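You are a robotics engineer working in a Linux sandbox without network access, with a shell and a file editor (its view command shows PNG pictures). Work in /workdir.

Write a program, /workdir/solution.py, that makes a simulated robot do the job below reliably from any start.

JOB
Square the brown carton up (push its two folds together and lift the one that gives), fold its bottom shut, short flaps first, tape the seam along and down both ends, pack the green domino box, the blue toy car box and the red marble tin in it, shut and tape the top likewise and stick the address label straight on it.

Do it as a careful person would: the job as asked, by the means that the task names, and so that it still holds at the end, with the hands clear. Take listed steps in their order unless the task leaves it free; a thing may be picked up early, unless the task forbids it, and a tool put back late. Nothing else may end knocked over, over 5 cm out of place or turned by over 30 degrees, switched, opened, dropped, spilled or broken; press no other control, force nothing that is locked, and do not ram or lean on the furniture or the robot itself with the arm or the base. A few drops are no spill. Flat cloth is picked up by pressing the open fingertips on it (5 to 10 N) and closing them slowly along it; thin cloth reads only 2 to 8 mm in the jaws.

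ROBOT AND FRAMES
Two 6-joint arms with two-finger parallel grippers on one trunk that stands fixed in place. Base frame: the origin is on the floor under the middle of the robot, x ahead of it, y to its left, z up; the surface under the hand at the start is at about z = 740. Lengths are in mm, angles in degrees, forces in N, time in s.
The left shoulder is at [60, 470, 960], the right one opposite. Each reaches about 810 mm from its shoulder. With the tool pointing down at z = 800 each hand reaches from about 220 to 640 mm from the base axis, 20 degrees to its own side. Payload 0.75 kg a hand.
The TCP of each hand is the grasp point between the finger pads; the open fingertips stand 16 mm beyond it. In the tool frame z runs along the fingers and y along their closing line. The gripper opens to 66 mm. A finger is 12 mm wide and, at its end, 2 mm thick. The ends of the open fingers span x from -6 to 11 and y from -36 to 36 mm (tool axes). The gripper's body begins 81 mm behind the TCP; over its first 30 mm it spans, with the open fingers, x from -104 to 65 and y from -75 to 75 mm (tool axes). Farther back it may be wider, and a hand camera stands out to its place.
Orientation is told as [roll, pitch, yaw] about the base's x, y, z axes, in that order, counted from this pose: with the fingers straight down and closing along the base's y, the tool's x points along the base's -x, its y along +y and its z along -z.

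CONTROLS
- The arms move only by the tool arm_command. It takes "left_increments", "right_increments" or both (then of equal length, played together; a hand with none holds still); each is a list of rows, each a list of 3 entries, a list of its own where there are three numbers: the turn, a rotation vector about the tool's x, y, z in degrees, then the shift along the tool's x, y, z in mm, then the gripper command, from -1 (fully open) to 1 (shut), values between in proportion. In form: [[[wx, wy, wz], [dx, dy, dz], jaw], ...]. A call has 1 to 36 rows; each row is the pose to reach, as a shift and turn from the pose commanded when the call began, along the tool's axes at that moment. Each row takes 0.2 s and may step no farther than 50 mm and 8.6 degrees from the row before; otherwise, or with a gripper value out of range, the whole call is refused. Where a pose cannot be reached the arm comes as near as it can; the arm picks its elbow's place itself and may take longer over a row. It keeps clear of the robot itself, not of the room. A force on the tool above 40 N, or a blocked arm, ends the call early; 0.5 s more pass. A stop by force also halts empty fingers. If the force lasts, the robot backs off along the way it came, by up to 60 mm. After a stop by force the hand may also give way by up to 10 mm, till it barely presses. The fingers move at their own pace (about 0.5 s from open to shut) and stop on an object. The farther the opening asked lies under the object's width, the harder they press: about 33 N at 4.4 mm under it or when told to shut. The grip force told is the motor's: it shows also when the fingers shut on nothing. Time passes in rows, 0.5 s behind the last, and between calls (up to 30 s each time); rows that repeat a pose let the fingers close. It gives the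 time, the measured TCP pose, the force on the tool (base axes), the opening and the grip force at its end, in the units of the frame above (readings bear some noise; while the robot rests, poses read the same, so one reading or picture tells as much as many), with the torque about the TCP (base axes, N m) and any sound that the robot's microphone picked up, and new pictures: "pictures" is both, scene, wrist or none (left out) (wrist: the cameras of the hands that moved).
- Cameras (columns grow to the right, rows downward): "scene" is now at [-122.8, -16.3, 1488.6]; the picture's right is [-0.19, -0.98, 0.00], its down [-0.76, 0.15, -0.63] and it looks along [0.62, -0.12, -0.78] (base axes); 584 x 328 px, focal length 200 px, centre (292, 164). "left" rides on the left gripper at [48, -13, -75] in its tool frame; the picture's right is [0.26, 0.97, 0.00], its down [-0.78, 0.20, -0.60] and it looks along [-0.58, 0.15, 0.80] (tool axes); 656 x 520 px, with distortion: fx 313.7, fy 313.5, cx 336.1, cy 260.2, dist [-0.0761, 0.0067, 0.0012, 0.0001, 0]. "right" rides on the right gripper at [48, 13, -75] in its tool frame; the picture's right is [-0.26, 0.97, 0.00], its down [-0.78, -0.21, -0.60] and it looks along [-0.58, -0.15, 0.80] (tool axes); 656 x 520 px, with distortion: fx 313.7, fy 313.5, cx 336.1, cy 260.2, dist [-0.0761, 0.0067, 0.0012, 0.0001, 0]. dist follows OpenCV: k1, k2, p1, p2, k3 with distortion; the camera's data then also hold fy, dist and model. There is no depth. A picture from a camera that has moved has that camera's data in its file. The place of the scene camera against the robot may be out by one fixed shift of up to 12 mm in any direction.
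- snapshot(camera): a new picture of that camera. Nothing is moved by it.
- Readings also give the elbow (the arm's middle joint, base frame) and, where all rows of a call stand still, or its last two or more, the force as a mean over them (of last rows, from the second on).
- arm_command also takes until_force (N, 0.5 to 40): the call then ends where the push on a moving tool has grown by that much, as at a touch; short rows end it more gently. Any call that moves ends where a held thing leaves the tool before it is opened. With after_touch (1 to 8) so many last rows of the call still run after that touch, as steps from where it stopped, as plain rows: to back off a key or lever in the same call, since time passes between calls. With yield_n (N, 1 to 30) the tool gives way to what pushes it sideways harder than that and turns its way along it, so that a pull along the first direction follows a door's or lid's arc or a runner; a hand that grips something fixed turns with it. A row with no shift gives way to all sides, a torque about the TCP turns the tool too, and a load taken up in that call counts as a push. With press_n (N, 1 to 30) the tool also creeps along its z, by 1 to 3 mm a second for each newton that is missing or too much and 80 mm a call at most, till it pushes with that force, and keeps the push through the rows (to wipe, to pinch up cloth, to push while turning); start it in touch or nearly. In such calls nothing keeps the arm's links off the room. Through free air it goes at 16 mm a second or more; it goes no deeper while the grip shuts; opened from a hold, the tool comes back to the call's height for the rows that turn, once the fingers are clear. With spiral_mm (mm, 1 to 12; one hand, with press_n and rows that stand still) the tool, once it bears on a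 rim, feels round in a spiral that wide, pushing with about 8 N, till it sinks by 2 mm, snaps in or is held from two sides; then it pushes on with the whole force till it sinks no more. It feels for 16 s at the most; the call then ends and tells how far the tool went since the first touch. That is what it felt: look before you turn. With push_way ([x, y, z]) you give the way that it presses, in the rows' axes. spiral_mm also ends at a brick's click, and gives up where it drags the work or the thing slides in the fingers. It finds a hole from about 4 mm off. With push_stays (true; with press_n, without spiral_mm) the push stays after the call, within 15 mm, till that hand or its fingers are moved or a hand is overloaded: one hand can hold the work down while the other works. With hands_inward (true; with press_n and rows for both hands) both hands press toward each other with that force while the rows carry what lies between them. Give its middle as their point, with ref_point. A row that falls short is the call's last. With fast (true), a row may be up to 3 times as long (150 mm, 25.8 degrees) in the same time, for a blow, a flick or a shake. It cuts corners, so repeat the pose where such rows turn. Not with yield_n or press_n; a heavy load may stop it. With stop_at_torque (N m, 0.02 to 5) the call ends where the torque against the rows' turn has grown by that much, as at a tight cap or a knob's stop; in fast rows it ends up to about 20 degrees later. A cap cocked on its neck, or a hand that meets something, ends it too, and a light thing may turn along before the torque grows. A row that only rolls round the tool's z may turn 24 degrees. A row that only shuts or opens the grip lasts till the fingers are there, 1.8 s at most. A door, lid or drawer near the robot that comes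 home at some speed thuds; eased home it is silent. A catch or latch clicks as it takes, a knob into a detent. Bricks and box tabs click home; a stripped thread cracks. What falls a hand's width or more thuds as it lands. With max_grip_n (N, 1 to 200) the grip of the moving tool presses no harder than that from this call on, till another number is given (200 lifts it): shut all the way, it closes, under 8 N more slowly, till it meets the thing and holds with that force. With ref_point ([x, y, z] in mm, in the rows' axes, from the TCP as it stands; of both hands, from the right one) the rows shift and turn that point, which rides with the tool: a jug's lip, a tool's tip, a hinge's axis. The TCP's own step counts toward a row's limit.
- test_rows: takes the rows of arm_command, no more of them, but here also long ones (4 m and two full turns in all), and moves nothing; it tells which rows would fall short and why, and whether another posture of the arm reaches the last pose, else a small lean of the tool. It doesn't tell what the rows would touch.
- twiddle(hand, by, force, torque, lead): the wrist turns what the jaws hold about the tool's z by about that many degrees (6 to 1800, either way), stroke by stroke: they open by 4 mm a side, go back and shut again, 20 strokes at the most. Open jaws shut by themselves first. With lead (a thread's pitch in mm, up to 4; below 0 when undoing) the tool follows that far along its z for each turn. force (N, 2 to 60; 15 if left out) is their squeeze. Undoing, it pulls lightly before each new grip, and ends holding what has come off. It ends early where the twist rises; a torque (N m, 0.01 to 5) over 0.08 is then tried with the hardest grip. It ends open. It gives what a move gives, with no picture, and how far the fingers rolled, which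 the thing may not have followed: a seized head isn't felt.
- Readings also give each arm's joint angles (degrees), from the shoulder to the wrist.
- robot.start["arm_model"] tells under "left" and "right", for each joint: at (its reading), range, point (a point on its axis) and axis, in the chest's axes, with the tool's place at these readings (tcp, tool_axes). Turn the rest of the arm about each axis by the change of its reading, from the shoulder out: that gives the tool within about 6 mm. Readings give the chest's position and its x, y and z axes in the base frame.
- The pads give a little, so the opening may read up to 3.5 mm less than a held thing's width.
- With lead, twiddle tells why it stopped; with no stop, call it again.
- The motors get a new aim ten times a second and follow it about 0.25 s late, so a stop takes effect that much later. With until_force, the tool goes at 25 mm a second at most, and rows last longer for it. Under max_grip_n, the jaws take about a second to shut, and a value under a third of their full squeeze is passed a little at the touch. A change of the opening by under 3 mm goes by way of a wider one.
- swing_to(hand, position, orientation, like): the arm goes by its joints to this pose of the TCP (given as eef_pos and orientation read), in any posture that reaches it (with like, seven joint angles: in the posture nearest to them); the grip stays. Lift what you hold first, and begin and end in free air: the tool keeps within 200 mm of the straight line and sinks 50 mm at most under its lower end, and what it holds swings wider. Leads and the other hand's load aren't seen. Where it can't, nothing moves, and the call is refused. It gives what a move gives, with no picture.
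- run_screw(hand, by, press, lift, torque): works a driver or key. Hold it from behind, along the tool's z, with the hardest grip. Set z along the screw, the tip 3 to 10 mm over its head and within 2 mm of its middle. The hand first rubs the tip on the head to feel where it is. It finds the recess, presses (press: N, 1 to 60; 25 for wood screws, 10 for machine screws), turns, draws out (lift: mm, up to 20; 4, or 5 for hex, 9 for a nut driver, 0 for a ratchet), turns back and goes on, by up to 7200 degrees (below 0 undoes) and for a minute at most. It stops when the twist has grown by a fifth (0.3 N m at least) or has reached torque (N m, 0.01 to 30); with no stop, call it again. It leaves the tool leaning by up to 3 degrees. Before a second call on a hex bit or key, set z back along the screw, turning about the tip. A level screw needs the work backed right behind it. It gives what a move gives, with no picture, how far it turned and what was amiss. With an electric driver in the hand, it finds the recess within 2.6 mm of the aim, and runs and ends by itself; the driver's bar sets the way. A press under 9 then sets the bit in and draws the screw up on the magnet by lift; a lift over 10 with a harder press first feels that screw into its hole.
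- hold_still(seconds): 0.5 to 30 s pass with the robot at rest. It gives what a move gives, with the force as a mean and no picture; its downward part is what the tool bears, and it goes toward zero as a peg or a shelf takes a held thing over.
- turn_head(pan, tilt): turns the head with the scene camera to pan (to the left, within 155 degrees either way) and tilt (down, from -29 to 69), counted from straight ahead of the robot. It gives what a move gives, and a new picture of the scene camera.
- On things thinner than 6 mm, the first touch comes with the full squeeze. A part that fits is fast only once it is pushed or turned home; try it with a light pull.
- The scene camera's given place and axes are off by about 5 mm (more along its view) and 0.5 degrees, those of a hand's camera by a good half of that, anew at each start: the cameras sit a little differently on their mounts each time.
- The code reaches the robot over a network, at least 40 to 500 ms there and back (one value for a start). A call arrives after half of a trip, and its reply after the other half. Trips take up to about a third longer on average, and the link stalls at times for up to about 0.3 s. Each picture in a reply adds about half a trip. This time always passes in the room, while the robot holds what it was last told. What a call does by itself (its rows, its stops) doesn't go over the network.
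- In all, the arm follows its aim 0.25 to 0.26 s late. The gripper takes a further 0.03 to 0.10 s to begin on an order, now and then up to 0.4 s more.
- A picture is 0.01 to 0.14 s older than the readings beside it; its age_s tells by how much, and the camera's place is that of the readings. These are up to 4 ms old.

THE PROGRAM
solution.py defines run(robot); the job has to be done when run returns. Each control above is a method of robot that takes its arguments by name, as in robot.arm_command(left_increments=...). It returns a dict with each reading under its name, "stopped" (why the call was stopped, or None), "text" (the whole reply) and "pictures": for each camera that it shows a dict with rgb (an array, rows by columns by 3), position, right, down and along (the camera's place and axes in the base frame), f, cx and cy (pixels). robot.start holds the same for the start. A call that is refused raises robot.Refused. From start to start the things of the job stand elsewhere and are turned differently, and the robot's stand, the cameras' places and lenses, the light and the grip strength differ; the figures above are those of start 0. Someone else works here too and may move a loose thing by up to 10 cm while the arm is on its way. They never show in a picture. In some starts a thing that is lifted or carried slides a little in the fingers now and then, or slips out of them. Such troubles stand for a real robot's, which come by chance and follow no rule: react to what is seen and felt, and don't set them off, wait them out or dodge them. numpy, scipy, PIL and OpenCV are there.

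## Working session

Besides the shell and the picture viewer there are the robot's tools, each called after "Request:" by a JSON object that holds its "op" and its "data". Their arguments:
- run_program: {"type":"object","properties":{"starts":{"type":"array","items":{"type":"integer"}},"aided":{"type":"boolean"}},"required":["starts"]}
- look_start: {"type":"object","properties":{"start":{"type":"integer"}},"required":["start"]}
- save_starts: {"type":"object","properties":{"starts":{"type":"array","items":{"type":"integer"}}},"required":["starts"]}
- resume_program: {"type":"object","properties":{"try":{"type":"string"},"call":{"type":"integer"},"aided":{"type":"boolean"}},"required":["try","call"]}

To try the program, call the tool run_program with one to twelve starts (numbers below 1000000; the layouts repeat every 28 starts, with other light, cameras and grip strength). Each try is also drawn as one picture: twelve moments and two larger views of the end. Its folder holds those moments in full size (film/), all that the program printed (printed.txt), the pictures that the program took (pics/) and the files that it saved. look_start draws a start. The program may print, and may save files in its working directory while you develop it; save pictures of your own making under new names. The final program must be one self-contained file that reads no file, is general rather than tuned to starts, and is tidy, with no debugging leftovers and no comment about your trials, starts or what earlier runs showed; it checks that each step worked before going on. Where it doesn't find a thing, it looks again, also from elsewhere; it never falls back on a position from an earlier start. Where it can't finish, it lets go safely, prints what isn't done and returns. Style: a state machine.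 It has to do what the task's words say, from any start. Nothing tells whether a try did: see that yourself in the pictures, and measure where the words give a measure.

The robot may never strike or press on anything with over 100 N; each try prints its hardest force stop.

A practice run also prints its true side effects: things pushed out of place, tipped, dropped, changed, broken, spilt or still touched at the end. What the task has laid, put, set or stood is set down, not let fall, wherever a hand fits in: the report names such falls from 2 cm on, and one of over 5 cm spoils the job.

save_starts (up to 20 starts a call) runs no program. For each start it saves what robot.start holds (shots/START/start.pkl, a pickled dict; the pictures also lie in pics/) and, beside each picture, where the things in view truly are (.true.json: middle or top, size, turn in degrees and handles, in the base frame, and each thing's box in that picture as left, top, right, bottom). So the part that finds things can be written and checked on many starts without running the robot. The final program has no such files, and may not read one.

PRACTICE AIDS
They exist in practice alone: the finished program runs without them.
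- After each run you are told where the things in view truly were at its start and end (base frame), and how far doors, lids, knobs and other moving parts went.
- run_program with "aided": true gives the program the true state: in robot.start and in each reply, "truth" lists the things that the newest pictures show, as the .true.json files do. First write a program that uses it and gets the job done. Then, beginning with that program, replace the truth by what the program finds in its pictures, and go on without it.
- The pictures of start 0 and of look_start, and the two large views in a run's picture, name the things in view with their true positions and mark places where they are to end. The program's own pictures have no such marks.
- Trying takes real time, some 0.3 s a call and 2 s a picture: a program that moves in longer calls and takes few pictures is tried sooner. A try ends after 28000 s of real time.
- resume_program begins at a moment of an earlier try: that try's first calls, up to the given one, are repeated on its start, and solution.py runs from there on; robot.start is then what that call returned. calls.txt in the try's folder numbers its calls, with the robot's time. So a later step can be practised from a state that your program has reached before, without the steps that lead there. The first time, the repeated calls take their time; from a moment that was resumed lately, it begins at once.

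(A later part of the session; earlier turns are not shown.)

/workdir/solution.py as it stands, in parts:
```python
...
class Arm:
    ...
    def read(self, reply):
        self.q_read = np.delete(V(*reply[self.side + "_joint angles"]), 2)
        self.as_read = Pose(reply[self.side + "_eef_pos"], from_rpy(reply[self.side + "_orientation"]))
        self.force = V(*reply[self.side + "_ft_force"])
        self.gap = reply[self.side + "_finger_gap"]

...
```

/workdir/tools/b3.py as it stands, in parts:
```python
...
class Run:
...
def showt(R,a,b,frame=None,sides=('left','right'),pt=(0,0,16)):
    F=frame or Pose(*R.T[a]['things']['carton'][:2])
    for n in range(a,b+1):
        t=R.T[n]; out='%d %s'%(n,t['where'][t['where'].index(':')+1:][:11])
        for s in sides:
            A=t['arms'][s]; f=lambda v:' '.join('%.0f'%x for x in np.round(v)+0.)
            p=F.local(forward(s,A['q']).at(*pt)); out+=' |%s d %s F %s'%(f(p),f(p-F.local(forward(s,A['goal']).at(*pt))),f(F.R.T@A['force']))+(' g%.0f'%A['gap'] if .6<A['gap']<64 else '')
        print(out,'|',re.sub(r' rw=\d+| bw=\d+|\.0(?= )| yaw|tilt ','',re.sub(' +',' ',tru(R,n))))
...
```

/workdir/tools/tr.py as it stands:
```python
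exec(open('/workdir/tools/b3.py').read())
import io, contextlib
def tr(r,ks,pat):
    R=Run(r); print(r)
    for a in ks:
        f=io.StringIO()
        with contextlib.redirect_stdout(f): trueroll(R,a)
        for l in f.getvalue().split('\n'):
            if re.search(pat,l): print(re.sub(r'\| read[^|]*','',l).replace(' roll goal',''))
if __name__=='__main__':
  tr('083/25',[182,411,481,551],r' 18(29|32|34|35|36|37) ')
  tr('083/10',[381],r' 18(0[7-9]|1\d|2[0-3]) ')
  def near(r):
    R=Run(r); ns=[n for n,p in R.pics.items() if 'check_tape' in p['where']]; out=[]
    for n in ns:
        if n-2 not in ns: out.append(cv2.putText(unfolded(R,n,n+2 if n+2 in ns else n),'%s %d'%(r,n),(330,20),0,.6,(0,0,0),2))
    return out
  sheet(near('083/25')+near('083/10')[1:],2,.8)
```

View /workdir/view/a.png

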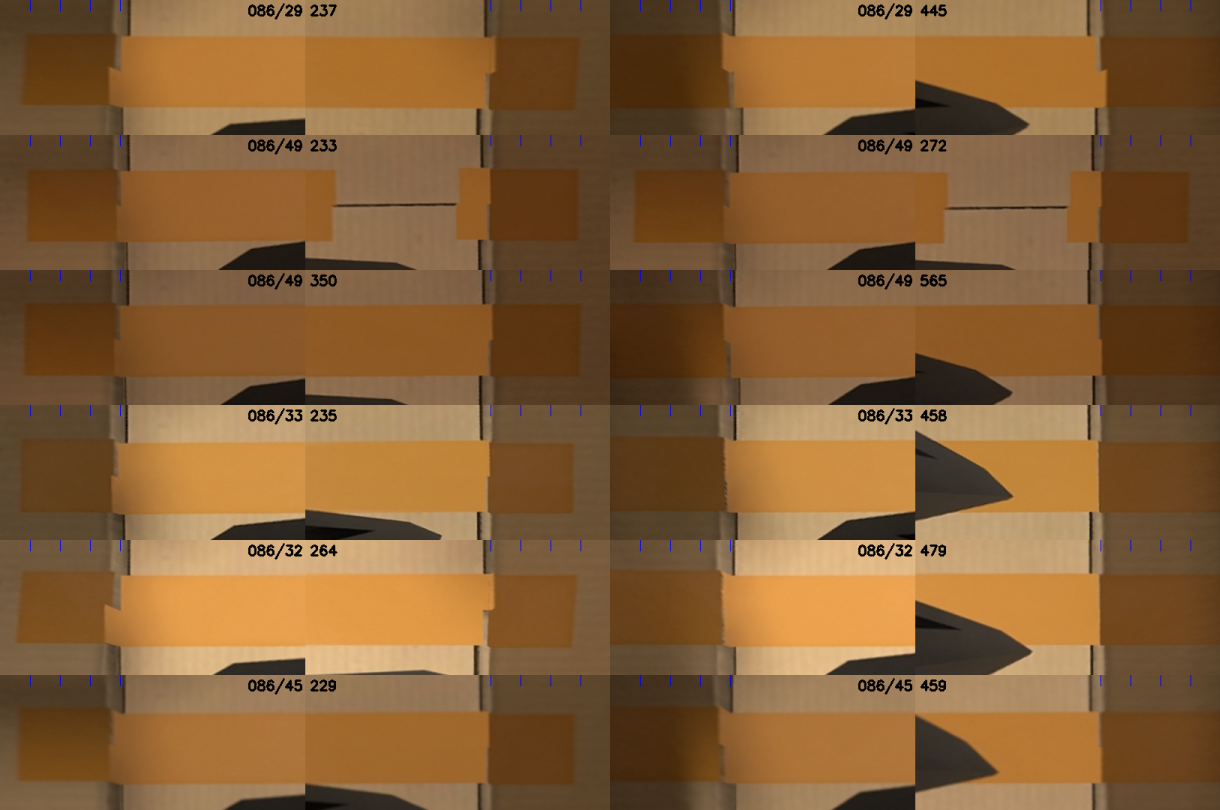

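```bash
cd /workdir && cat > /tmp/t.py <<'EOF'
exec(open('/workdir/tools/tr.py').read().split("if __name__")[0])
tr('086/49',[186],r' 18(5[5-9]|6\d|7[0-2]) ')
tr('086/29',[403],r' 18(7[2-9]|8\d) ')
R=Run('086/29')
for n in range(425,443): print(n,R.T[n]['where'],R.T[n]['extra'])
R=Run('086/32'); showt(R,90,95,sides=('left','right'))
EOF
python3 /tmp/t.py; grep -n "" solution.py | sed -n '1855,1888p' | cut -c1-120
```

```text
086/49
196 1855 129 0 0 135 | true 137 0 -25 126 ax -0 -2 | F 4 0 -8 g23.9 rip
197 1863 126 0 14 135 | true 136 0 -10 126 ax 0 -3 | F 5 3 -8 g23.8 rip
198 1863 126 0 19 135 | true 136 3 -3 126 ax -1 -2 | F 1 1 -8 g23.8
199 1863 126 0 26 135 | true 128 1 8 128 ax -0 -2 | F -1 0 -9 g23.8
200 1865 117 0 21 118 | true 128 3 5 112 ax -1 -2 | F 8 8 -2 g23.8
201 1866 111 0 12 110 | true 129 2 5 105 ax -3 -2 | F 10 7 6 g23.0 rip
202 1868 80 0 12 100 | true 130 -4 4 87 ax 5 -1 | F 11 8 7 g24.4
203 1869 28 0 12 95 | true 131 -5 6 70 ax 13 3 | F 16 6 4 g28.0
204 1870 hold goal 28 0 12 95 | true 16 -6 12 98 ax 1 -1 | F 1 3 -2 g22.4
205 1870 hold goal 28 0 12 95 | true 16 -5 12 98 ax 0 -1 | F 1 2 -2 g22.1
206 1870 hold goal 28 0 12 95 | true 14 -5 12 98 ax -0 -1 | F 0 1 0 g22.1
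207 1870 hold goal 28 0 12 95 | true 16 -6 11 98 ax 1 -1 | F 1 2 0 g22.1
208 1871 -60 0 12 78 | true -64 -10 11 79 ax 1 1 | F 2 -3 5 g21.8 snap, rip, rip, rip, rip
209 1872 -145 5 12 66 | true -152 -16 -8 68 ax 2 4 | F 5 -7 -7 g21.8 rip, rip
086/29
422 1872 -145 5 12 66 | true -146 -8 -10 67 ax 3 2 | F 3 -6 -5 g21.8 rip, rip
423 1875 -147 5 0 14 | true -143 1 -6 16 ax 3 0 | F 7 -6 -2 g21.8
424 1877 -135 5 -3 14 | true -132 -3 -21 19 ax 1 -1 | F -16 7 -8 g22.3 rip
425 1878 -135 5 -18 20 | true -135 -4 -42 29 ax -1 -1 | F -13 6 -7 g22.7
426 1879 -128 5 -33 25 | true -134 -3 -64 37 ax -1 -1 | F -9 5 -8 g23.6 rip, snap, rip
427 1880 -128 5 -42 40 | true -135 -4 -65 51 ax -1 -0 | F -9 7 -8 g23.5 rip, snap
428 1881 -128 5 -49 56 | true -148 0 -56 68 ax 1 0 | F -10 6 -2 g23.5
429 1882 -159 5 -45 55 | true -171 3 -55 61 ax 3 -1 | F 5 -7 -3 g22.8
430 1885 move goal -169 5 60 55 | true -183 6 47 62 ax 4 -1 | F 1 1 -8 g22.7
431 1886 pres goal -169 5 60 55 | true -183 6 48 62 ax 4 -1 | F -1 2 -7 g22.7
432 1887 move goal -169 5 60 55 | true -183 6 49 62 ax 4 -1 | F 0 2 -7 g22.7
433 1888 put_ goal 51 84 194 -176 | true 62 92 177 176 ax -31 38 | F 1 1 -1 g22.0
434 1888 put_ goal 492 -102 41 -26 | true 501 -108 21 -13 ax -8 57 | F 2 2 -3 g22.0
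435 1888 put_ goal 496 -100 -30 -18 | true 503 -106 -54 -4 ax -3 57 | F -4 -3 -1 g22.0
436 1888 put_ goal 497 -99 -49 -16 | true 504 -106 -76 -0 ax -0 57 | F -6 -4 6 g21.9
425 tape:1878 roll>move []
426 tape:1879 roll>move ['heard: rip, snap, rip']
427 tape:1880 roll>move ['heard: rip, snap']
428 tape:1881 roll>move []
429 tape:1882 roll>move []
430 tape:1885 move>run []
431 tape:1886 press>run []
432 tape:1887 move>run []
433 tape:1888 put_back>travel []
434 tape:1888 put_back>travel []
435 tape:1888 put_back>rise []
436 tape:1888 put_back>rise []
437 tape:1888 put_back>let_go []
438 tape:1888 put_back>rise []
439 inspect:1427 look_at_carton>point_camera []
440 inspect:1427 look_at_carton>point_camera []
441 inspect:1427 look_at_carton>picture []
442 inspect:1427 look_at_carton>picture []
90 1579 lift_f |-45 -2 12 d -2 -2 -8 F -1 1 -2 |223 1 168 d -3 1 9 F 4 -2 0 | 
91 1579 lift_f |-5 0 16 d -3 0 -6 F -10 -9 1 |216 1 177 d -3 1 9 F 2 -3 -2 | 
92 1580 pictur |-5 0 16 d -3 0 -6 F -10 -9 1 |216 1 177 d -3 1 9 F 2 -3 -2 | [ 500 -164 755] -88 1 lw=89
93 1583 press> |-5 1 16 d -3 1 -6 F -1 0 0 |215 0 178 d -4 0 10 F 3 -2 -2 | [ 501 -165 756] -88 1 lw=90
94 1584 bear_d |-8 3 14 d -5 3 -9 F 0 1 0 |222 -1 165 d 3 -1 -3 F 1 2 5 | [ 501 -164 742] -89 0 lw=86
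95 2031 back_o |-8 3 13 d -6 3 -9 F 0 -1 1 g20 |222 -1 166 d 0 0 1 F 0 2 3 | [ 501 -164 742] -89 0 lw=86
1855:            roll(far, top, steep, -force, 3)
1856:            if "rip" in self.sounds:
1857:                break
1858:            roll(wall + 14, top, steep, 0, 0)
1859:        else:
1860:            raise Trouble("the tape does not take")
1861:        for above in riding + np.arange(2, 45, 6):
1862:            # The push prises the fingers apart, and the roller trails below its reading by that.
1863:            if roll(far - 3, above, steep, -6, 3)[1] - 5 - 6.5 * (right.gap - snug) > riding - 3:
1864:                break
1865:        roll(END - 6, above - 5, 118, -3, 0)
1866:        if roll(END - 12, riding + 1, 110, -3, -7)[1] < top - 3:
1867:            raise Trouble("the roller does not get over the edge")
1868:        _, height = roll(80, riding, 100, -3, -9)
1869:        roll(28, height, 95, -3, -9)
1870:        self.hold_aside()
1871:        roll(-60, height, 78, -3, -10)
1872:        roll(-wall - 10, height, 66, -2, -10)
1873:        for force in (13, 16, 19):
1874:            # The roller springs off the edge, and the tape goes on only from near where it last stuck.
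1875:            roll(-wall - 12, top, shallow, 0, 0, step=12, spin=6)
1876:            self.settle(right, within=3)
1877:            roll(-wall, top - 3, shallow, force - 1, 0, hold=1)
1878:            near, _ = roll(-wall, top - 18, shallow + 6, force, 0)
1879:            roll(near, top - 33, shallow + 11, force, 0, hold=1)
1880:            roll(near, foot + 3, 40, force, 0, spin=3)
1881:            roll(near, foot - 4, 56, force - 1, 0, spin=2)
1882:            roll(-wall - 24, foot, 55, 0, 0)
1883:            if "snap" in self.sounds:
1884:                break
1885:        self.move({right: tool(-wall - 34, top + 60, 55)})
1886:        self.press({left: NO_PUSH}, rows=2)
1887:        self.move({left: left.goal.shifted(0, 0, -80)})
1888:        self.put_back(right)
```

View /workdir/runs/086_start29/film.png

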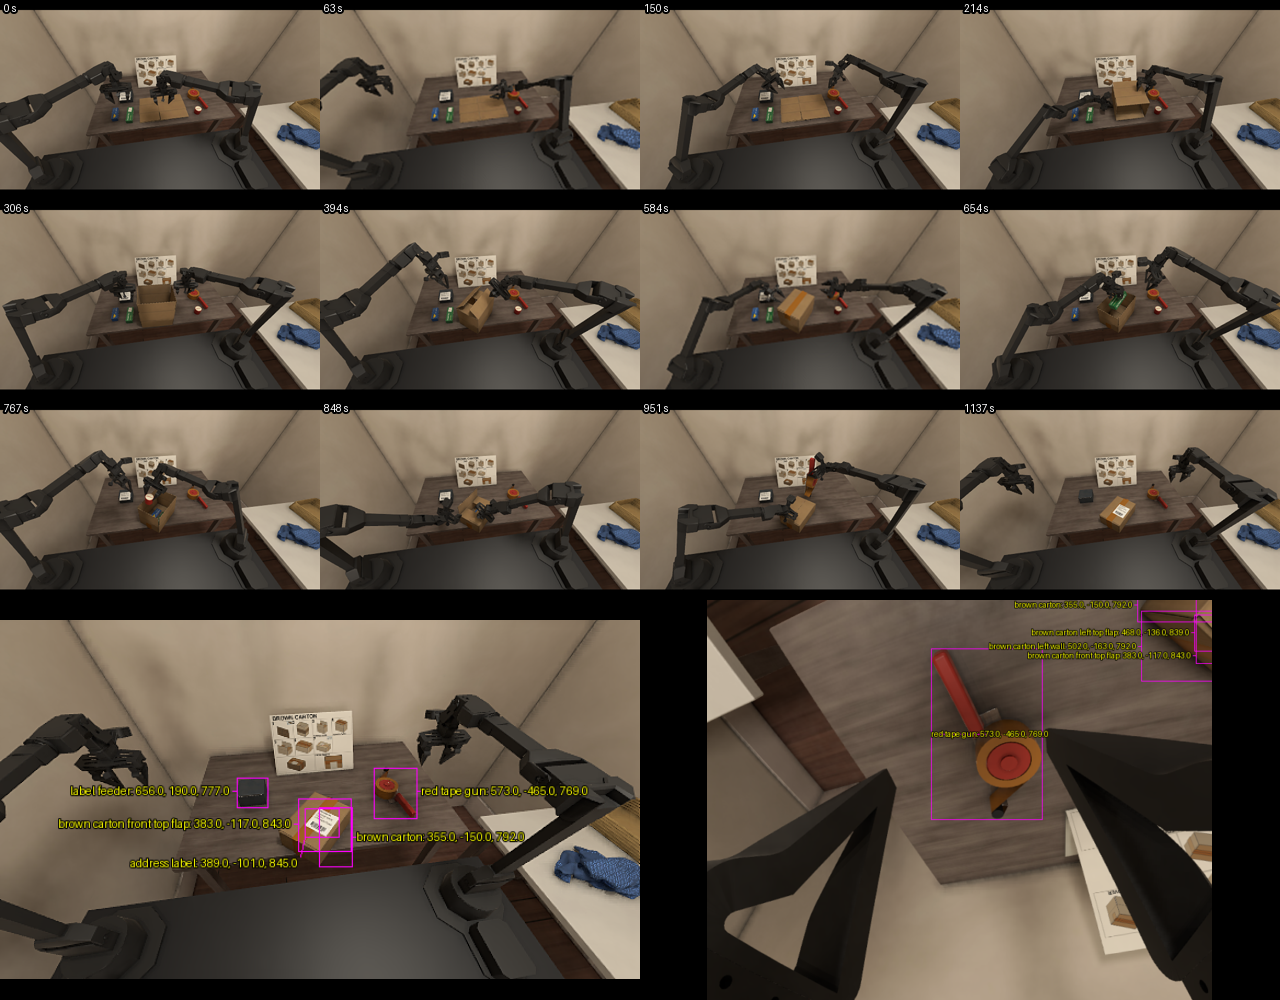

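```bash
cd /workdir && wc -l src/*.py && cat src/h_job.py
```

```text
   220 src/a_geo.py
   108 src/b_route.py
   304 src/c_rig.py
   105 src/d_cam.py
   151 src/e_calib.py
   208 src/f_things.py
   252 src/g_bench.py
   678 src/h_job.py
    36 src/y_run.py
  2062 total

# ---------------------------------------------------------------- the job

ALL_LOOSE_THINGS = lattice((0, 1000), (-800, 800), (0, 825))
FOLD_SPOTS = 0, 15, -15, 30, -30    # where along a fold a hand may take it

# How a thing goes into the carton: the hand's lean and its grip along the thing, the thing's place along the
# carton, and its sideways tilt on entering, landing and leaving. The tilt keeps the wide gripper between the flaps.
# All goes to the near end, so that the far flap can be folded right in.
Packing = namedtuple("Packing", "thing arm lean grip along entering landing leaving")


class Job(Bench):
    """The state machine. Each state acts, checks what came of it, and gives the next state."""

    def __init__(self, robot):
        super().__init__(robot)
        self.carton = Thing("carton", lying_carton, ["brown"], angles=[FLAT])
        self.gun = Thing("tape gun", tape_gun, ["red", "orange"], width=22,
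                         unseen=np.vstack([drum(*ROLLER[:2], 13, 0, 58), lattice((-10,), (-40, 0), (5, 53))]))
        self.label = Thing("label", label, ["white"], yaws=range(-130, -45, 10),
                           unseen=np.vstack([lattice((-60, 60), (-27, 92), (0, 75)), box(*LABEL, 55, 75)]))
        dominoes = Thing("domino box", partial(cuboid, 140, 50, 36), ["green"], ["white"], width=49)
        car = Thing("toy car box", partial(cuboid, 110, 45, 40), ["blue"], ["white", "yellow"], width=44)
        marbles = Thing("marble tin", tin, ["red", "white"], width=55)
        self.things = [self.carton, self.gun, dominoes, car, self.label, marbles]
        self.to_pack = [Packing(dominoes, self.left, 15, 18, -32, -25, -25, -31),
                        Packing(car, self.left, 20, 15, -12, 14, 3, 6),
                        Packing(marbles, self.right, -22, 0, -88, 24, 24, 27)]
        self.carton.yaws = self.label.yaws
        self.doubts = [20]                  # how far the carton's angles may be from what is expected
        self.crease = BOTTOM_UP
        self.folding_place = None           # where both hands reach the carton's ends from above
        self.work_place = None              # where they reach its long walls, and inside
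        self.ends_down = False              # whether the upper short flaps have been folded right in
        self.taped = False                  # whether tape has been seen on the upper seam
        self.trouble = None                 # what last went wrong
        self.after_trouble = "calibrate"    # the state to go on from after recovering
        self.attempt = 0                    # how often the present step has been tried before

    # ------------------------------------------------------------ getting to know the cell

    def calibrate(self):
        self.fences = [ALL_LOOSE_THINGS, instruction_card(NEAREST_EDGE)]
        self.park()
        views = [View(self.picture(), None, None)]
        for arm in self.arms:
            for q in CALIBRATION_VIEWS:
                self.travel(arm, q)
                views.append(View(self.picture(arm), arm, arm.q))
            self.park(arm)
        shared = adjust_bundle(self, views)
        for owner, arm in ((self, None), (self.left, self.left), (self.right, self.right)):
            cameras = [view.camera for view in views if view.arm is arm]
            owner.table_colour = table_colour(cameras)
            for camera in cameras:
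                camera.table_colour = owner.table_colour
        level(self, [view.camera for view in views[1:]])
        if np.sum(shared[1:] < 15) > 4:
            raise Trouble("the cameras share too little to be calibrated")
        self.after_trouble = "survey"
        return "survey"

    def survey(self):
        scene = self.picture()
        for thing in self.things:
            self.find(thing, scene)
        self.edge = table_edge(scene)
        self.fences = [instruction_card(self.edge)]
        ahead = np.clip(self.edge + 95, 388, 412)
        self.folding_place, self.work_place = place(ahead, -60, -90), place(ahead, -70, -40)
        self.after_trouble = "inspect"
        return "inspect"

    # ------------------------------------------------------------ watching the carton

    def inspect(self):
        """Look at the carton, and choose the step that it is ready for."""
        self.look_at_carton()
        if self.carton.shape is lying_carton:
            return "stand_up" if self.carton.angles[0] > 82 else "square" if self.carton.angles[0] > 5 else "make_room"
        near, far, right, left = self.carton.angles[1:]
        self.ends_down &= min(near, far) > 30
        if self.ends_down:
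            self.carton.angles[1:3], self.doubts[1:3] = 95, (0, 0)
        out_of_reach, self.trouble = isinstance(self.trouble, OutOfReach), None
        if max(np.divide(self.carton.pose.gap(self.place), (24, 6))) > (0.4 if out_of_reach else 1):
            return "shift"
        if self.taped:
            return "turn_over" if self.crease == BOTTOM_UP else "stick_label"
        if self.crease == UPRIGHT and self.to_pack:
            return "pack"
        if self.ends_down and min(right, left) > 28:
            return "check_tape" if min(right, left) > 75 else "hold_shut"
        if self.crease == BOTTOM_UP:
            return "fold_sides" if self.ends_down else "fold_bottom_ends"
        return "fold_sides" if self.ends_down and right > 28 else "fold_top"

    @property
    def place(self):
        return self.folding_place if self.crease == BOTTOM_UP and not self.ends_down else self.work_place

    def expect(self, pose, *angles):
        self.carton.pose, self.carton.angles = pose, V(*angles)

    def look_at_carton(self):
        """Measure the carton's pose and angles from both sides. Long flaps that were flat may have sprung up."""
        carton = self.carton
        for offset in (V(-80, 230, 330), V(-30, 180, 380), V(-140, 260, 300)):
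            for arm in sorted(self.arms, key=lambda arm: norm(arm.tips - carton.middle)):
                self.point_camera(arm, carton.middle, offset * V(1, SIDE[arm.side], 1))
            cameras = [self.picture(arm) for arm in (self.left, self.right, None)]
            guesses = [(carton.angles, on_table(25, 12, *self.doubts))]
            if 90 in carton.angles[3:]:
                guesses = [(V(*carton.angles[:3], 90, 90), on_table(25, 12, 2, 0, 0, 0, 0)),
                           (np.minimum(carton.angles, (90, 95, 95, 48, 48)), on_table(25, 12, 2, 0, 0, 20, 20))][:2 - self.taped]
            if self.confirm_best(carton, cameras, guesses, coarsest=32):
                return
            carton.yaws = carton.pose.yaw + np.arange(-80, 81, 10)
            self.find(carton)
        raise Trouble("the carton is not as expected")

    def approach(self, stages, jaw):
        """Bring hands to the first of the stages that they are to pass, and see that the carton has stayed put."""
        for arm in stages[0]:
            self.travel(arm, *(stage[arm] for stage in stages), jaw=jaw)
        self.settle(*stages[0])
        self.check_carton()

    def check_carton(self):
        if self.has_moved(self.carton, self.picture(), 16):
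            raise Trouble("the carton has been moved")

    # ------------------------------------------------------------ squaring the carton

    def behind_fold(self, tube, angle, away=0, across=0):
        """The left hand against the fold that stays on the table, leaning clear of the rising wall."""
        lean, rise = np.interp(angle, (30, 60, 88), (14, 26, 50)), np.interp(angle, (25, 50, 70), (-3, 7, 14))
        tips = (-LENGTH / 2 - 6 * cosd(lean) - away, across, 11 * sind(lean) + rise)
        return within_reach("left", hand(tube, tips, slant(lean, 1, 0), (-1, 0, 0)))

    def on_fold(self, tube, angle, away=0, across=0, overlap=20):
        """The open right hand at the fold that rises: the outer finger behind it, the inner one over the top wall."""
        lean = np.interp(angle, (0, 25, 90, 105, 135), (22, 18, 18, 8, 2))
        overlap = min(overlap, np.interp(angle, (0, 45, 80), (13, 16, 20)), 66 * sind(lean))
        top = 2 * CARD + WIDTH * sind(angle) + 1
        under = overlap * sind(min(lean, 90 - angle)) / cosd(min(lean, 90 - angle))
        outer = V(LENGTH / 2 + WIDTH * cosd(angle) + CARD * sind(angle) - under + away, across, top - overlap)
        return hand(tube, outer + 33 * V(-cosd(lean), 0, sind(lean)), slant(lean, -1, 0), (0, -1, 0))

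    def make_room(self):
        """If a hand does not fit in behind a fold, draw the flat carton aside with a hand pressed on it."""
        right, flat, solids = self.right, self.carton.pose, Solids(self.surroundings(self.carton, table=False))

        def room(shift):
            rooms = (max(self.room([{arm: hold(flat.shifted(shift, 0, 0), FLAT, 10, across)}], solids) for across in FOLD_SPOTS)
                     for arm, hold in zip(self.arms, (self.behind_fold, self.on_fold)))
            return min(14, *rooms) - 0.2 * abs(shift)

        def on_top(along, rise):
            return {right: hand(flat, (170 + along, 0, 2 * CARD + rise), slant(10, -1, 0), (1, 0, 0))}

        shift = max((0, 15, -15, 25, -25, 35), key=room)
        if shift == 0 or self.attempt > 1:
            return "loosen"
        self.approach([on_top(0, 40), on_top(shift, 0)], OPEN)
        self.move(on_top(0, 2), step=8)
        self.bear_down(right, 8)
        self.move({right: right.goal + 1.2 * shift * flat.R[:, 0]}, step=5, hold=2)
        self.move({right: right.goal + 50 * UP}, step=10, push={right: NO_PUSH})
        self.carton.pose = flat.shifted(shift, 0, 0)
        return "inspect"

    def lift_fold(self, start, last, overlap, most_force):
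        """Push the two folds together and lift the one that gives. Gives the hands' poses as a function of the angle."""
        left, right, first, along = self.left, self.right, self.carton.pose, self.carton.pose.R[:, 0]
        holds = {left: self.behind_fold, right: partial(self.on_fold, overlap=overlap)}

        def slid(share, angle):
            """The tube slides along as it opens, so that the left hand has room to lean."""
            return first.shifted(share * WIDTH * (cosd(start) - cosd(min(angle, 88))), 0, 0)

        spots = {arm: self.roomiest(FOLD_SPOTS, lambda across: [{arm: holds[arm](first, start, 8, across)}],
                                    self.carton, enough=10) for arm in self.arms}
        slide = self.roomiest(sorted((0.15, 0.3, 0.45, 0.6, 0.75), reverse=not self.attempt),
                              lambda share: [{left: self.behind_fold(slid(share, 88), 88, 0, spots[left])}], self.carton)
        tube = partial(slid, slide * (start < 60))

        def hands(angle, away=0, rise=0):
            return {arm: holds[arm](tube(angle), angle, away, spots[arm]) + rise * UP for arm in self.arms}

        def squeeze(angle):
            force = min(np.interp(angle, (9, 18, 25, 32, 40, 55, 70, 80), (29, 22, 16, 12, 9, 6, 4, 3)), most_force)
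            return {left: force * along - np.interp(angle, (25, 40), (7, 0)) * UP, right: -force * along}

        for arm in self.arms:
            self.travel(arm, *(stage[arm] for stage in (hands(start, 10, 70), hands(start), hands(last))), jaw=SHUT if arm is left else OPEN)
        self.move(hands(start, 10, 22))
        self.settle(left, right, within=1.5)
        self.check_carton()
        self.move(hands(start, 10), step=5)
        self.settle(right, within=1)
        self.move(hands(start, -3), step=4)
        self.press(squeeze(start), rows=6)
        stops = [start] + [angle for angle in (9, 18, 25, 32, 40, 55, 70, 88) if start < angle <= last]
        for lower, upper in zip(stops, stops[1:]):
            self.move([hands((lower + upper) / 2), hands(upper)], step=7, spin=4, push=squeeze(upper))
        self.expect(tube(last), last)
        return hands

    def let_fold_down(self, hands, first, last):
        along = self.carton.pose.R[:, 0]
        self.move([hands(angle) for angle in np.linspace(first, last, 6)], step=10, push={self.left: 4 * along, self.right: -4 * along})
        self.move([hands(last, 10), hands(last, 10, 50)], step=10, push={arm: NO_PUSH for arm in self.arms})
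        slid_back = along @ (hands(last)[self.left].p - hands(first)[self.left].p)
        self.expect(self.carton.pose.shifted(slid_back, 0, 0), last)

    def loosen(self):
        """Open the flat tube a little, for good. It gives most easily to a fingertip right at the level of the crease."""
        hands = self.lift_fold(FLAT, 40, (7, 9.5, 5, 13, 7)[self.attempt], 20 + 4 * self.attempt)
        self.let_fold_down(hands, 40, 10)
        return "inspect"

    def square(self):
        """Raise the fold, and bend the tube on so far that it springs back to square."""
        left, right, start, along = self.left, self.right, self.carton.angles[0], self.carton.pose.R[:, 0]

        def bend(first, last, push):
            self.move({right: [hands(angle)[right] for angle in np.linspace(first, last, 7)[1:]]}, step=9, push={right: push})

        hands = self.lift_fold(start, 88, 20, 20)
        if not self.confirm(self.carton, [self.picture()], on_table(15, 8, 15)) or self.carton.angles[0] < 74:
            self.let_fold_down(hands, 88, start)
            raise Trouble("the fold does not rise")
        self.press({left: NO_PUSH})
        self.bear_down(right, 13)
        self.move({left: [left.goal.shifted(0, 0, -20), left.goal.shifted(0, 0, -110) + 40 * UP]}, step=12)
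        self.park(left)
        most = 137 + 3 * self.attempt
        for back in (92, 86):
            bend(90, 110, -along - 8 * UP)
            bend(110, most, -5 * UP)
            bend(most, back, -3 * UP)
        self.move({right: [hands(86, 6, 15)[right], hands(86, 30, 70)[right]]}, step=10, push={right: NO_PUSH})
        self.carton.angles[0] = 86
        return "inspect"

    # ------------------------------------------------------------ turning the carton between both hands

    def carry(self, hands, way):
        """Squeeze the carton between the hands, take it along a way of frames and tilts, and let go."""
        left, right = self.arms
        stages = [hands(*stop) for stop in way]

        def beside(stop, away, rise):
            return {arm: within_reach(arm.side, pose + rise * UP) for arm, pose in hands(*stop, away).items()}

        def squeeze(stage):
            inward = 8 * unit(stage[right].p - stage[left].p)
            return {left: inward, right: -inward}

        self.approach([beside(way[0], 28, 20)] + stages, jaw_for(42))
        self.move([beside(way[0], 12, 0), stages[0]], step=6)
        self.press(squeeze(stages[0]))
        if norm(right.pose.p - left.pose.p) < norm(stages[0][right].p - stages[0][left].p) - 12:
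            raise Trouble("the carton is not between the hands")
< truncated lines 278-416 >
...      """The left hand holds the near flap down and steadies the carton, till a long flap lies over the short ones."""
        left, right = self.arms

        def near(angle, away=0):
            flap = Pose((CARD / 2 - END, 65, self.crease - 4), Ry(angle))
            tips = flap.at(-CARD / 2 - away - 9 * abs(cosd(angle + 52)), 0, np.interp(angle, (30, 90), (52, 44)))
            return hand(self.carton.pose, tips, slant(52, 1, 0), (-1, 0, 0))

        arcs = [{left: near(min(angle, 104)), right: self.behind_short_flap(1, angle)} for angle in range(0, 127, 9)]
        self.approach([{left: near(0, 22), right: self.behind_short_flap(1, 0, 20)}] + arcs, OPEN)
        self.carton.angles[1:3], self.doubts[1:3] = 40, (15, 15)
        self.move(arcs[:11], step=10)
        self.move(arcs[11:], step=10, push={left: -5 * UP})
        self.pinch_ends({right: 1})
        self.grip({left: jaw_for(48)}, push={left: self.carton.pose.R @ V(0, -5, -5)})
        self.carton.angles[1:3] = 95
        self.fold_long([right], -60)
        self.grip({left: OPEN})
        self.move({left: left.goal.shifted(0, 0, -85)}, step=12, push={left: NO_PUSH})
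        self.fold_second(left, -60)
        self.release_long(-60)
        return "inspect"

    # ------------------------------------------------------------ taping

    def hold_shut(self):
        """The right hand presses its long flap flat, and the left one takes both over, astride the seam."""
        left, right = self.arms

        def astride(across, rise, lean):
            return hand(self.carton.pose, (-65, across, self.crease + rise), slant(lean, 1, 0), (-1, 0, 0))

        self.locate(self.gun, right)
        self.fold_long([right], 30)
        self.travel(left, astride(16, 100, 25), astride(0, 0, 34), jaw=OPEN)
        self.settle(left)
        self.move({left: [astride(16, 45, 30), astride(0, 4, 34)]}, step=8, push={left: -8 * UP})
        self.press({left: -22 * UP}, rows=4)
        self.move({right: right.goal.shifted(0, 0, -70)}, step=12, push={right: NO_PUSH})
        self.carton.angles[3:] = 90
        from_above = self.view(right, self.carton.pose.at(30, 0, self.crease), 220 * UP)
        if not self.confirm(self.carton, [from_above], on_table(12, 6, 0, 0, 0, 0, 0)):
            raise Trouble("the carton's top is not clear to see")
        if self.carton.pose.local(left.tips)[2] > self.crease + 16:
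            raise Trouble("the flaps are not held down")
        return "fetch_gun"

    def gun_at(self, along, height, pitch, across=0):
        """The right tool's pose that has the gun's roller at that place by the carton, square to the nearest wall.

        At the near wall the hand comes right behind the roller, or the push would turn the gun in the fingers.
        """
        near = along < -END
        yaw = 3 * near - self.carton.angles[0] * (abs(along) > END)
        roller = Pose((along, across + 5 * near, height), Rz(yaw) @ Ry(pitch) @ Rx(90))
        return self.carton.pose @ roller @ Pose(-ROLLER) @ self.right.hold.inv()

    def fetch_gun(self):
        """Pick the gun up. Its weight turns it in the fingers, so set its angle with its side plate against the carton."""
        right = self.right

        def grasp(lean):
            return Pose((-38, -17, 19), axes(slant(lean, 1, 0), x=V(1, 0, 0)))

        def by_wall(away, rise=0):
            return self.gun_at(80, self.crease - 30 + rise, 105, -FLANK - ROLLER[2] - away)

        self.pick_up(right, self.gun, [grasp(42), grasp(36)], 44, GUN_WEIGHT, (6, -6, 12, -12, 18, -18))
        self.travel(right, by_wall(55), by_wall(0))
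        right.hold = grasp(32).inv()
        self.move({right: by_wall(0)}, step=10, spin=3)
        self.move({right: [by_wall(25), by_wall(25, 70)]})
        return "tape"

    def tape(self):
        """Roll tape up the far wall, along the seam and down the near wall, and cut it by pitching the gun."""
        left, right, carton, tool = self.left, self.right, self.carton.pose, self.gun_at
        top, wall = self.crease + CARD / 2, END + ROLLER_RADIUS
        foot, riding = top - TAPE_TAIL, top + ROLLER_RADIUS

        def roll(along, height, pitch, push_along, push_up, **options):
            """Take the roller there while it pushes. Gives where it has got to."""
            push = carton.R @ V(push_along, 0, push_up + GUN_WEIGHT)
            brace = carton.R @ V(-0.7 * push_along * (abs(along) > END), 0, left.push[2])
            self.move({right: tool(along, height, pitch), left: left.goal}, push={right: push, left: brace}, **{"step": 6, "spin": 4, **options})
            return carton.local(self.gun.pose.at(ROLLER))[::2]

        way = ((wall, top + 40, 90), (wall + 20, top, 120), (0, top, 90), (-wall, top, 38), (-wall, foot, 28))
        self.travel(right, *(tool(*stop) for stop in way))
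        self.check_hold(right, left, None)
        steep = self.roomiest((135, 130, 125, 120), lambda pitch: [{right: tool(wall + 20, foot, pitch)}, {right: tool(wall, top + 25, pitch)}],
                              self.carton, enough=10, table=True)
        shallow = self.roomiest(range(6, 31, 4), lambda pitch: [{right: tool(-wall - 12, top - depth, pitch + depth / 3)} for depth in (0, 33)],
                                self.carton, enough=10, table=True)
        self.move({right: [tool(wall + 24, top + 15, 105), tool(wall + 20, foot + 20, steep - 5)]})
        snug = right.gap
        for force in (10, 13, 16):
            roll(wall + 14, foot + 8, steep, 0, 0, step=20)
            self.settle(right, within=1.5)
            self.sounds.clear()
            roll(wall, foot + 8, steep, 0, 0)
            far, _ = roll(wall, foot + 8, steep, -force, 0, hold=2)
            roll(far, top, steep, -force, 3)
            if "rip" in self.sounds:
                break
            roll(wall + 14, top, steep, 0, 0)
        else:
            raise Trouble("the tape does not take")
        for above in riding + np.arange(2, 45, 6):
            # The push prises the fingers apart, and the roller trails below its reading by that.
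            if roll(far - 3, above, steep, -6, 3)[1] - 5 - 6.5 * (right.gap - snug) > riding - 3:
                break
        roll(END - 6, above - 5, 118, -3, 0)
        if roll(END - 12, riding + 1, 110, -3, -7)[1] < top - 3:
            raise Trouble("the roller does not get over the edge")
        _, height = roll(80, riding, 100, -3, -9)
        roll(28, height, 95, -3, -9)
        self.hold_aside()
        roll(-60, height, 78, -3, -10)
        roll(-wall - 10, height, 66, -2, -10)
        for force in (13, 16, 19):
            # The roller springs off the edge, and the tape goes on only from near where it last stuck.
            roll(-wall - 12, top, shallow, 0, 0, step=12, spin=6)
            self.settle(right, within=3)
            roll(-wall, top - 3, shallow, force - 1, 0, hold=1)
            near, _ = roll(-wall, top - 18, shallow + 6, force, 0)
            roll(near, top - 33, shallow + 11, force, 0, hold=1)
            roll(near, foot + 3, 40, force, 0, spin=3)
            roll(near, foot - 4, 56, force - 1, 0, spin=2)
            roll(-wall - 24, foot, 55, 0, 0)
            if "snap" in self.sounds:
                break
        self.move({right: tool(-wall - 34, top + 60, 55)})
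        self.press({left: NO_PUSH}, rows=2)
        self.move({left: left.goal.shifted(0, 0, -80)})
        self.put_back(right)
        return "inspect"

    def hold_aside(self):
        """Move the left hand out of the gun's way, and let it hold the carton from beside the tape."""
        left = self.left
        beside = hand(self.carton.pose, (-30, 69, self.crease + 4), slant(42, cosd(50), -sind(50)), (-cosd(50), sind(50), 0))
        self.press({left: NO_PUSH}, rows=2)
        self.move({left: left.goal + 25 * UP}, jaws={left: [SHUT]})
        self.move({left: [beside + 23 * UP, beside]})
        self.press({left: -22 * UP})

    def check_tape(self):
        """All along the seam and down both walls, the tape's colour has to stand out from the card beside it."""
        carton, top = self.carton.pose, self.crease + CARD / 2
        middle, sides = range(-12, 13, 3), [y for y in range(-66, 67, 3) if abs(y) > 44]
        for end in (-1, 1):
            camera = self.view(self.right, carton.at(end * END, 0, top - 10), carton.R @ V(90 * end, -70, 160))
            for along, depth in [(along, 0) for along in range(0, 109, 12)] + [(END, depth) for depth in (12, 21, 30)]:
                tape, card = (camera.warmth(carton.at(lattice((end * along,), ys, (top - depth,)))) for ys in (middle, sides))
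                if tape < card + 0.25:
                    return "hold_shut"
        self.taped, self.carton.angles[3:] = True, 90
        return "turn_over" if self.crease == BOTTOM_UP else "stick_label"

    # ------------------------------------------------------------ packing

    def pack(self):
        thing, arm, lean, grip, along, entering, landing, leaving = self.to_pack[0]
        grasps = [hand(Pose((0, 0, thing.points[:, 2].max()), Rz(yaw)), (grip, 0, -16), slant(lean, 1, 0), (-1, 0, 0))
                  for yaw in range(0, 360, 20 if thing.shape is tin else 180)]
        self.pick_up(arm, thing, grasps, 66, 1.5)
        carton, across = self.carton.pose, (0, 4, -4, 7)[self.attempt % 4]

        def lowered(height):
            """The tool when the thing is that far above the carton's floor. It passes the flaps' edges nearer the middle."""
            tilt = np.interp(height, (8, 55, 125, 175), (landing, entering, entering, entering / 2))
            middle = np.interp(height, (125, 175), (along, 0.75 * along))
            tool = Pose((0, 0, 0), Rx(tilt) @ axes(slant(lean, 1, 0), x=V(-1, 0, 0)))
            load = tool.at(arm.load)
            tool += V(middle - load[:, 0].mean(), across - tool.at(0, 0, -86)[1], 2 * CARD + height - load[:, 2].min())
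            return within_reach(arm.side, carton @ tool, 592)

        self.travel(arm, lowered(215), lowered(150), lowered(0))
        self.check_hold(arm, arm)
        self.settle(arm)
        self.check_carton()
        self.move({arm: [lowered(175), lowered(140)]}, step=15)
        self.settle(arm)
        heights = [110, 85, 60, 35, 10]
        for i, height in enumerate(heights):
            self.move({arm: lowered(height)}, step=10)
            if arm.pose.p[2] - arm.goal.p[2] > 13:
                self.move({arm: [lowered(h) for h in heights[i::-1] + [125, 175, 215]]}, step=15)
                raise Trouble("something is in the way of the %s" % thing.name)
        self.move({arm: lowered(-1)}, step=4, push={arm: NO_PUSH})
        aside = arm.goal.turned((leaving - landing) * carton.R[:, 0], arm.goal.at(0, 0, -86))
        way_out = [aside, aside.shifted(0, 0, -18)] + [lowered(h) for h in (55, 125, 175, 200)]
        self.let_go(arm)
        self.move({arm: way_out}, step=12)
        return "check_packed"

    def check_packed(self):
        """The thing's colour has to show inside the carton."""
        thing, arm = self.to_pack[0][:2]
        camera = self.view(arm, self.carton.pose.at(-20, 0, 40), 300 * UP)
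        inside = self.carton.pose.at(lattice(range(-116, 117, 3), range(-81, 82, 3), (45,)))
        if camera.share(thing.colours[0], inside)[0] > 0.003:
            self.things.remove(thing)
            self.to_pack.pop(0)
        else:
            thing.pose = None
        return "inspect"

    # ------------------------------------------------------------ the label

    def stick_label(self):
        """Pinch the label's free edge, peel it off, lay its other edge on the carton and press it on."""
        left, right, sticker = self.left, self.right, self.label

        def pinch(frame, twist, back=0):
            tool = Pose((0, -36, 72), Rx(-25) @ Rz(twist) @ axes(V(0, 1, 0), x=V(1, 0, 0)))
            return frame @ tool.shifted(0, 0, -16 - back)

        def presser(along, rise):
            return hand(top, (along, 0, rise), slant(20, -0.9, 0.44), (-1, 0, 0))

        self.locate(sticker, left)
        self.carton.print_colours = ["white"]
        feeder = sticker.pose
        twist = self.roomiest((0, 10, -10, 18, -18, 26, -26, 34, -34),
                              lambda t: [{left: pinch(feeder, t, back)} for back in (45, 0)], sticker, enough=24)
        self.travel(left, pinch(feeder, twist, 45), pinch(feeder, twist), jaw=jaw_for(30))
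        self.settle(left, within=1.5)
        self.move({left: pinch(feeder, twist)}, step=6)
        self.settle(left, within=1.5)
        self.grip({left: SHUT})
        taken_at = left.q
        self.move({left: pinch(feeder.shifted(0, 0, 15), twist)}, step=3)
        self.move({left: pinch(feeder.shifted(0, -15, 45), twist)}, step=5)
        self.move({left: pinch(feeder.shifted(0, -45, 120), twist)}, step=10)
        left.held, left.hold, self.taken_at = Thing("label", label, ["white"]), pinch(ORIGIN, twist).inv(), taken_at
        for _ in range(3):
            top = self.carton.pose.shifted(0, -LABEL_ASIDE, self.crease + CARD / 2)
            laid = top @ Pose((8, 0, 36 - 72), Rz(-90))
            self.travel(left, pinch(laid + 75 * UP, twist), pinch(laid, twist))
            if not self.has_moved(self.carton, self.picture(), 10):
                break
        self.move({left: pinch(laid + 20 * UP, twist)}, step=10)
        self.settle(left, within=1.5)
        self.move({left: pinch(laid, twist)}, step=4)
        left.held = None
        self.travel(right, presser(32, 35), presser(32, 0), jaw=jaw_for(50))
        self.move({right: presser(32, 1)}, step=6)
        self.press({right: -8 * UP})
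        self.move({left: left.goal + 5 * UP}, jaws={left: [jaw_for(12)]}, hold=2)
        self.move({left: pinch(laid + 5 * UP, twist, 30)}, step=4)
        self.move({left: left.goal.shifted(0, 0, -40) + 70 * UP})
        self.park(left)
        for along in (0, -34):
            self.move({right: [right.goal + 30 * UP, presser(along, 30)]}, push={right: NO_PUSH})
            self.move({right: presser(along, 1)}, step=6)
            self.press({right: -8 * UP})
        self.move({right: right.goal + 60 * UP}, push={right: NO_PUSH})
        return "check_label"

    def check_label(self):
        """The label has to lie on the carton, in line with its edges."""
        camera = self.view(self.right, self.carton.pose.at(0, 0, self.crease), V(-20, -40, 260))
        self.confirm(self.carton, [camera], on_table(15, 8, *0 * self.carton.angles))
        top = self.carton.pose.shifted(0, 0, self.crease + CARD / 2)
        stuck = Thing("label", partial(cuboid, *LABEL, 0.2), ["white"], yaws=top.yaw + np.arange(45, 136, 10))
        match = search(stuck, camera, level=top.p[2])
        if match.quality < 0.5 or np.abs(top.local(stuck.pose.p)).max() > FLANK:
            return "inspect"
        if abs(wrap(stuck.pose.yaw - top.yaw, 90)) > 10:
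            print("Not done: the label is on the carton, but not straight.")
        self.park()
        return "done"
```

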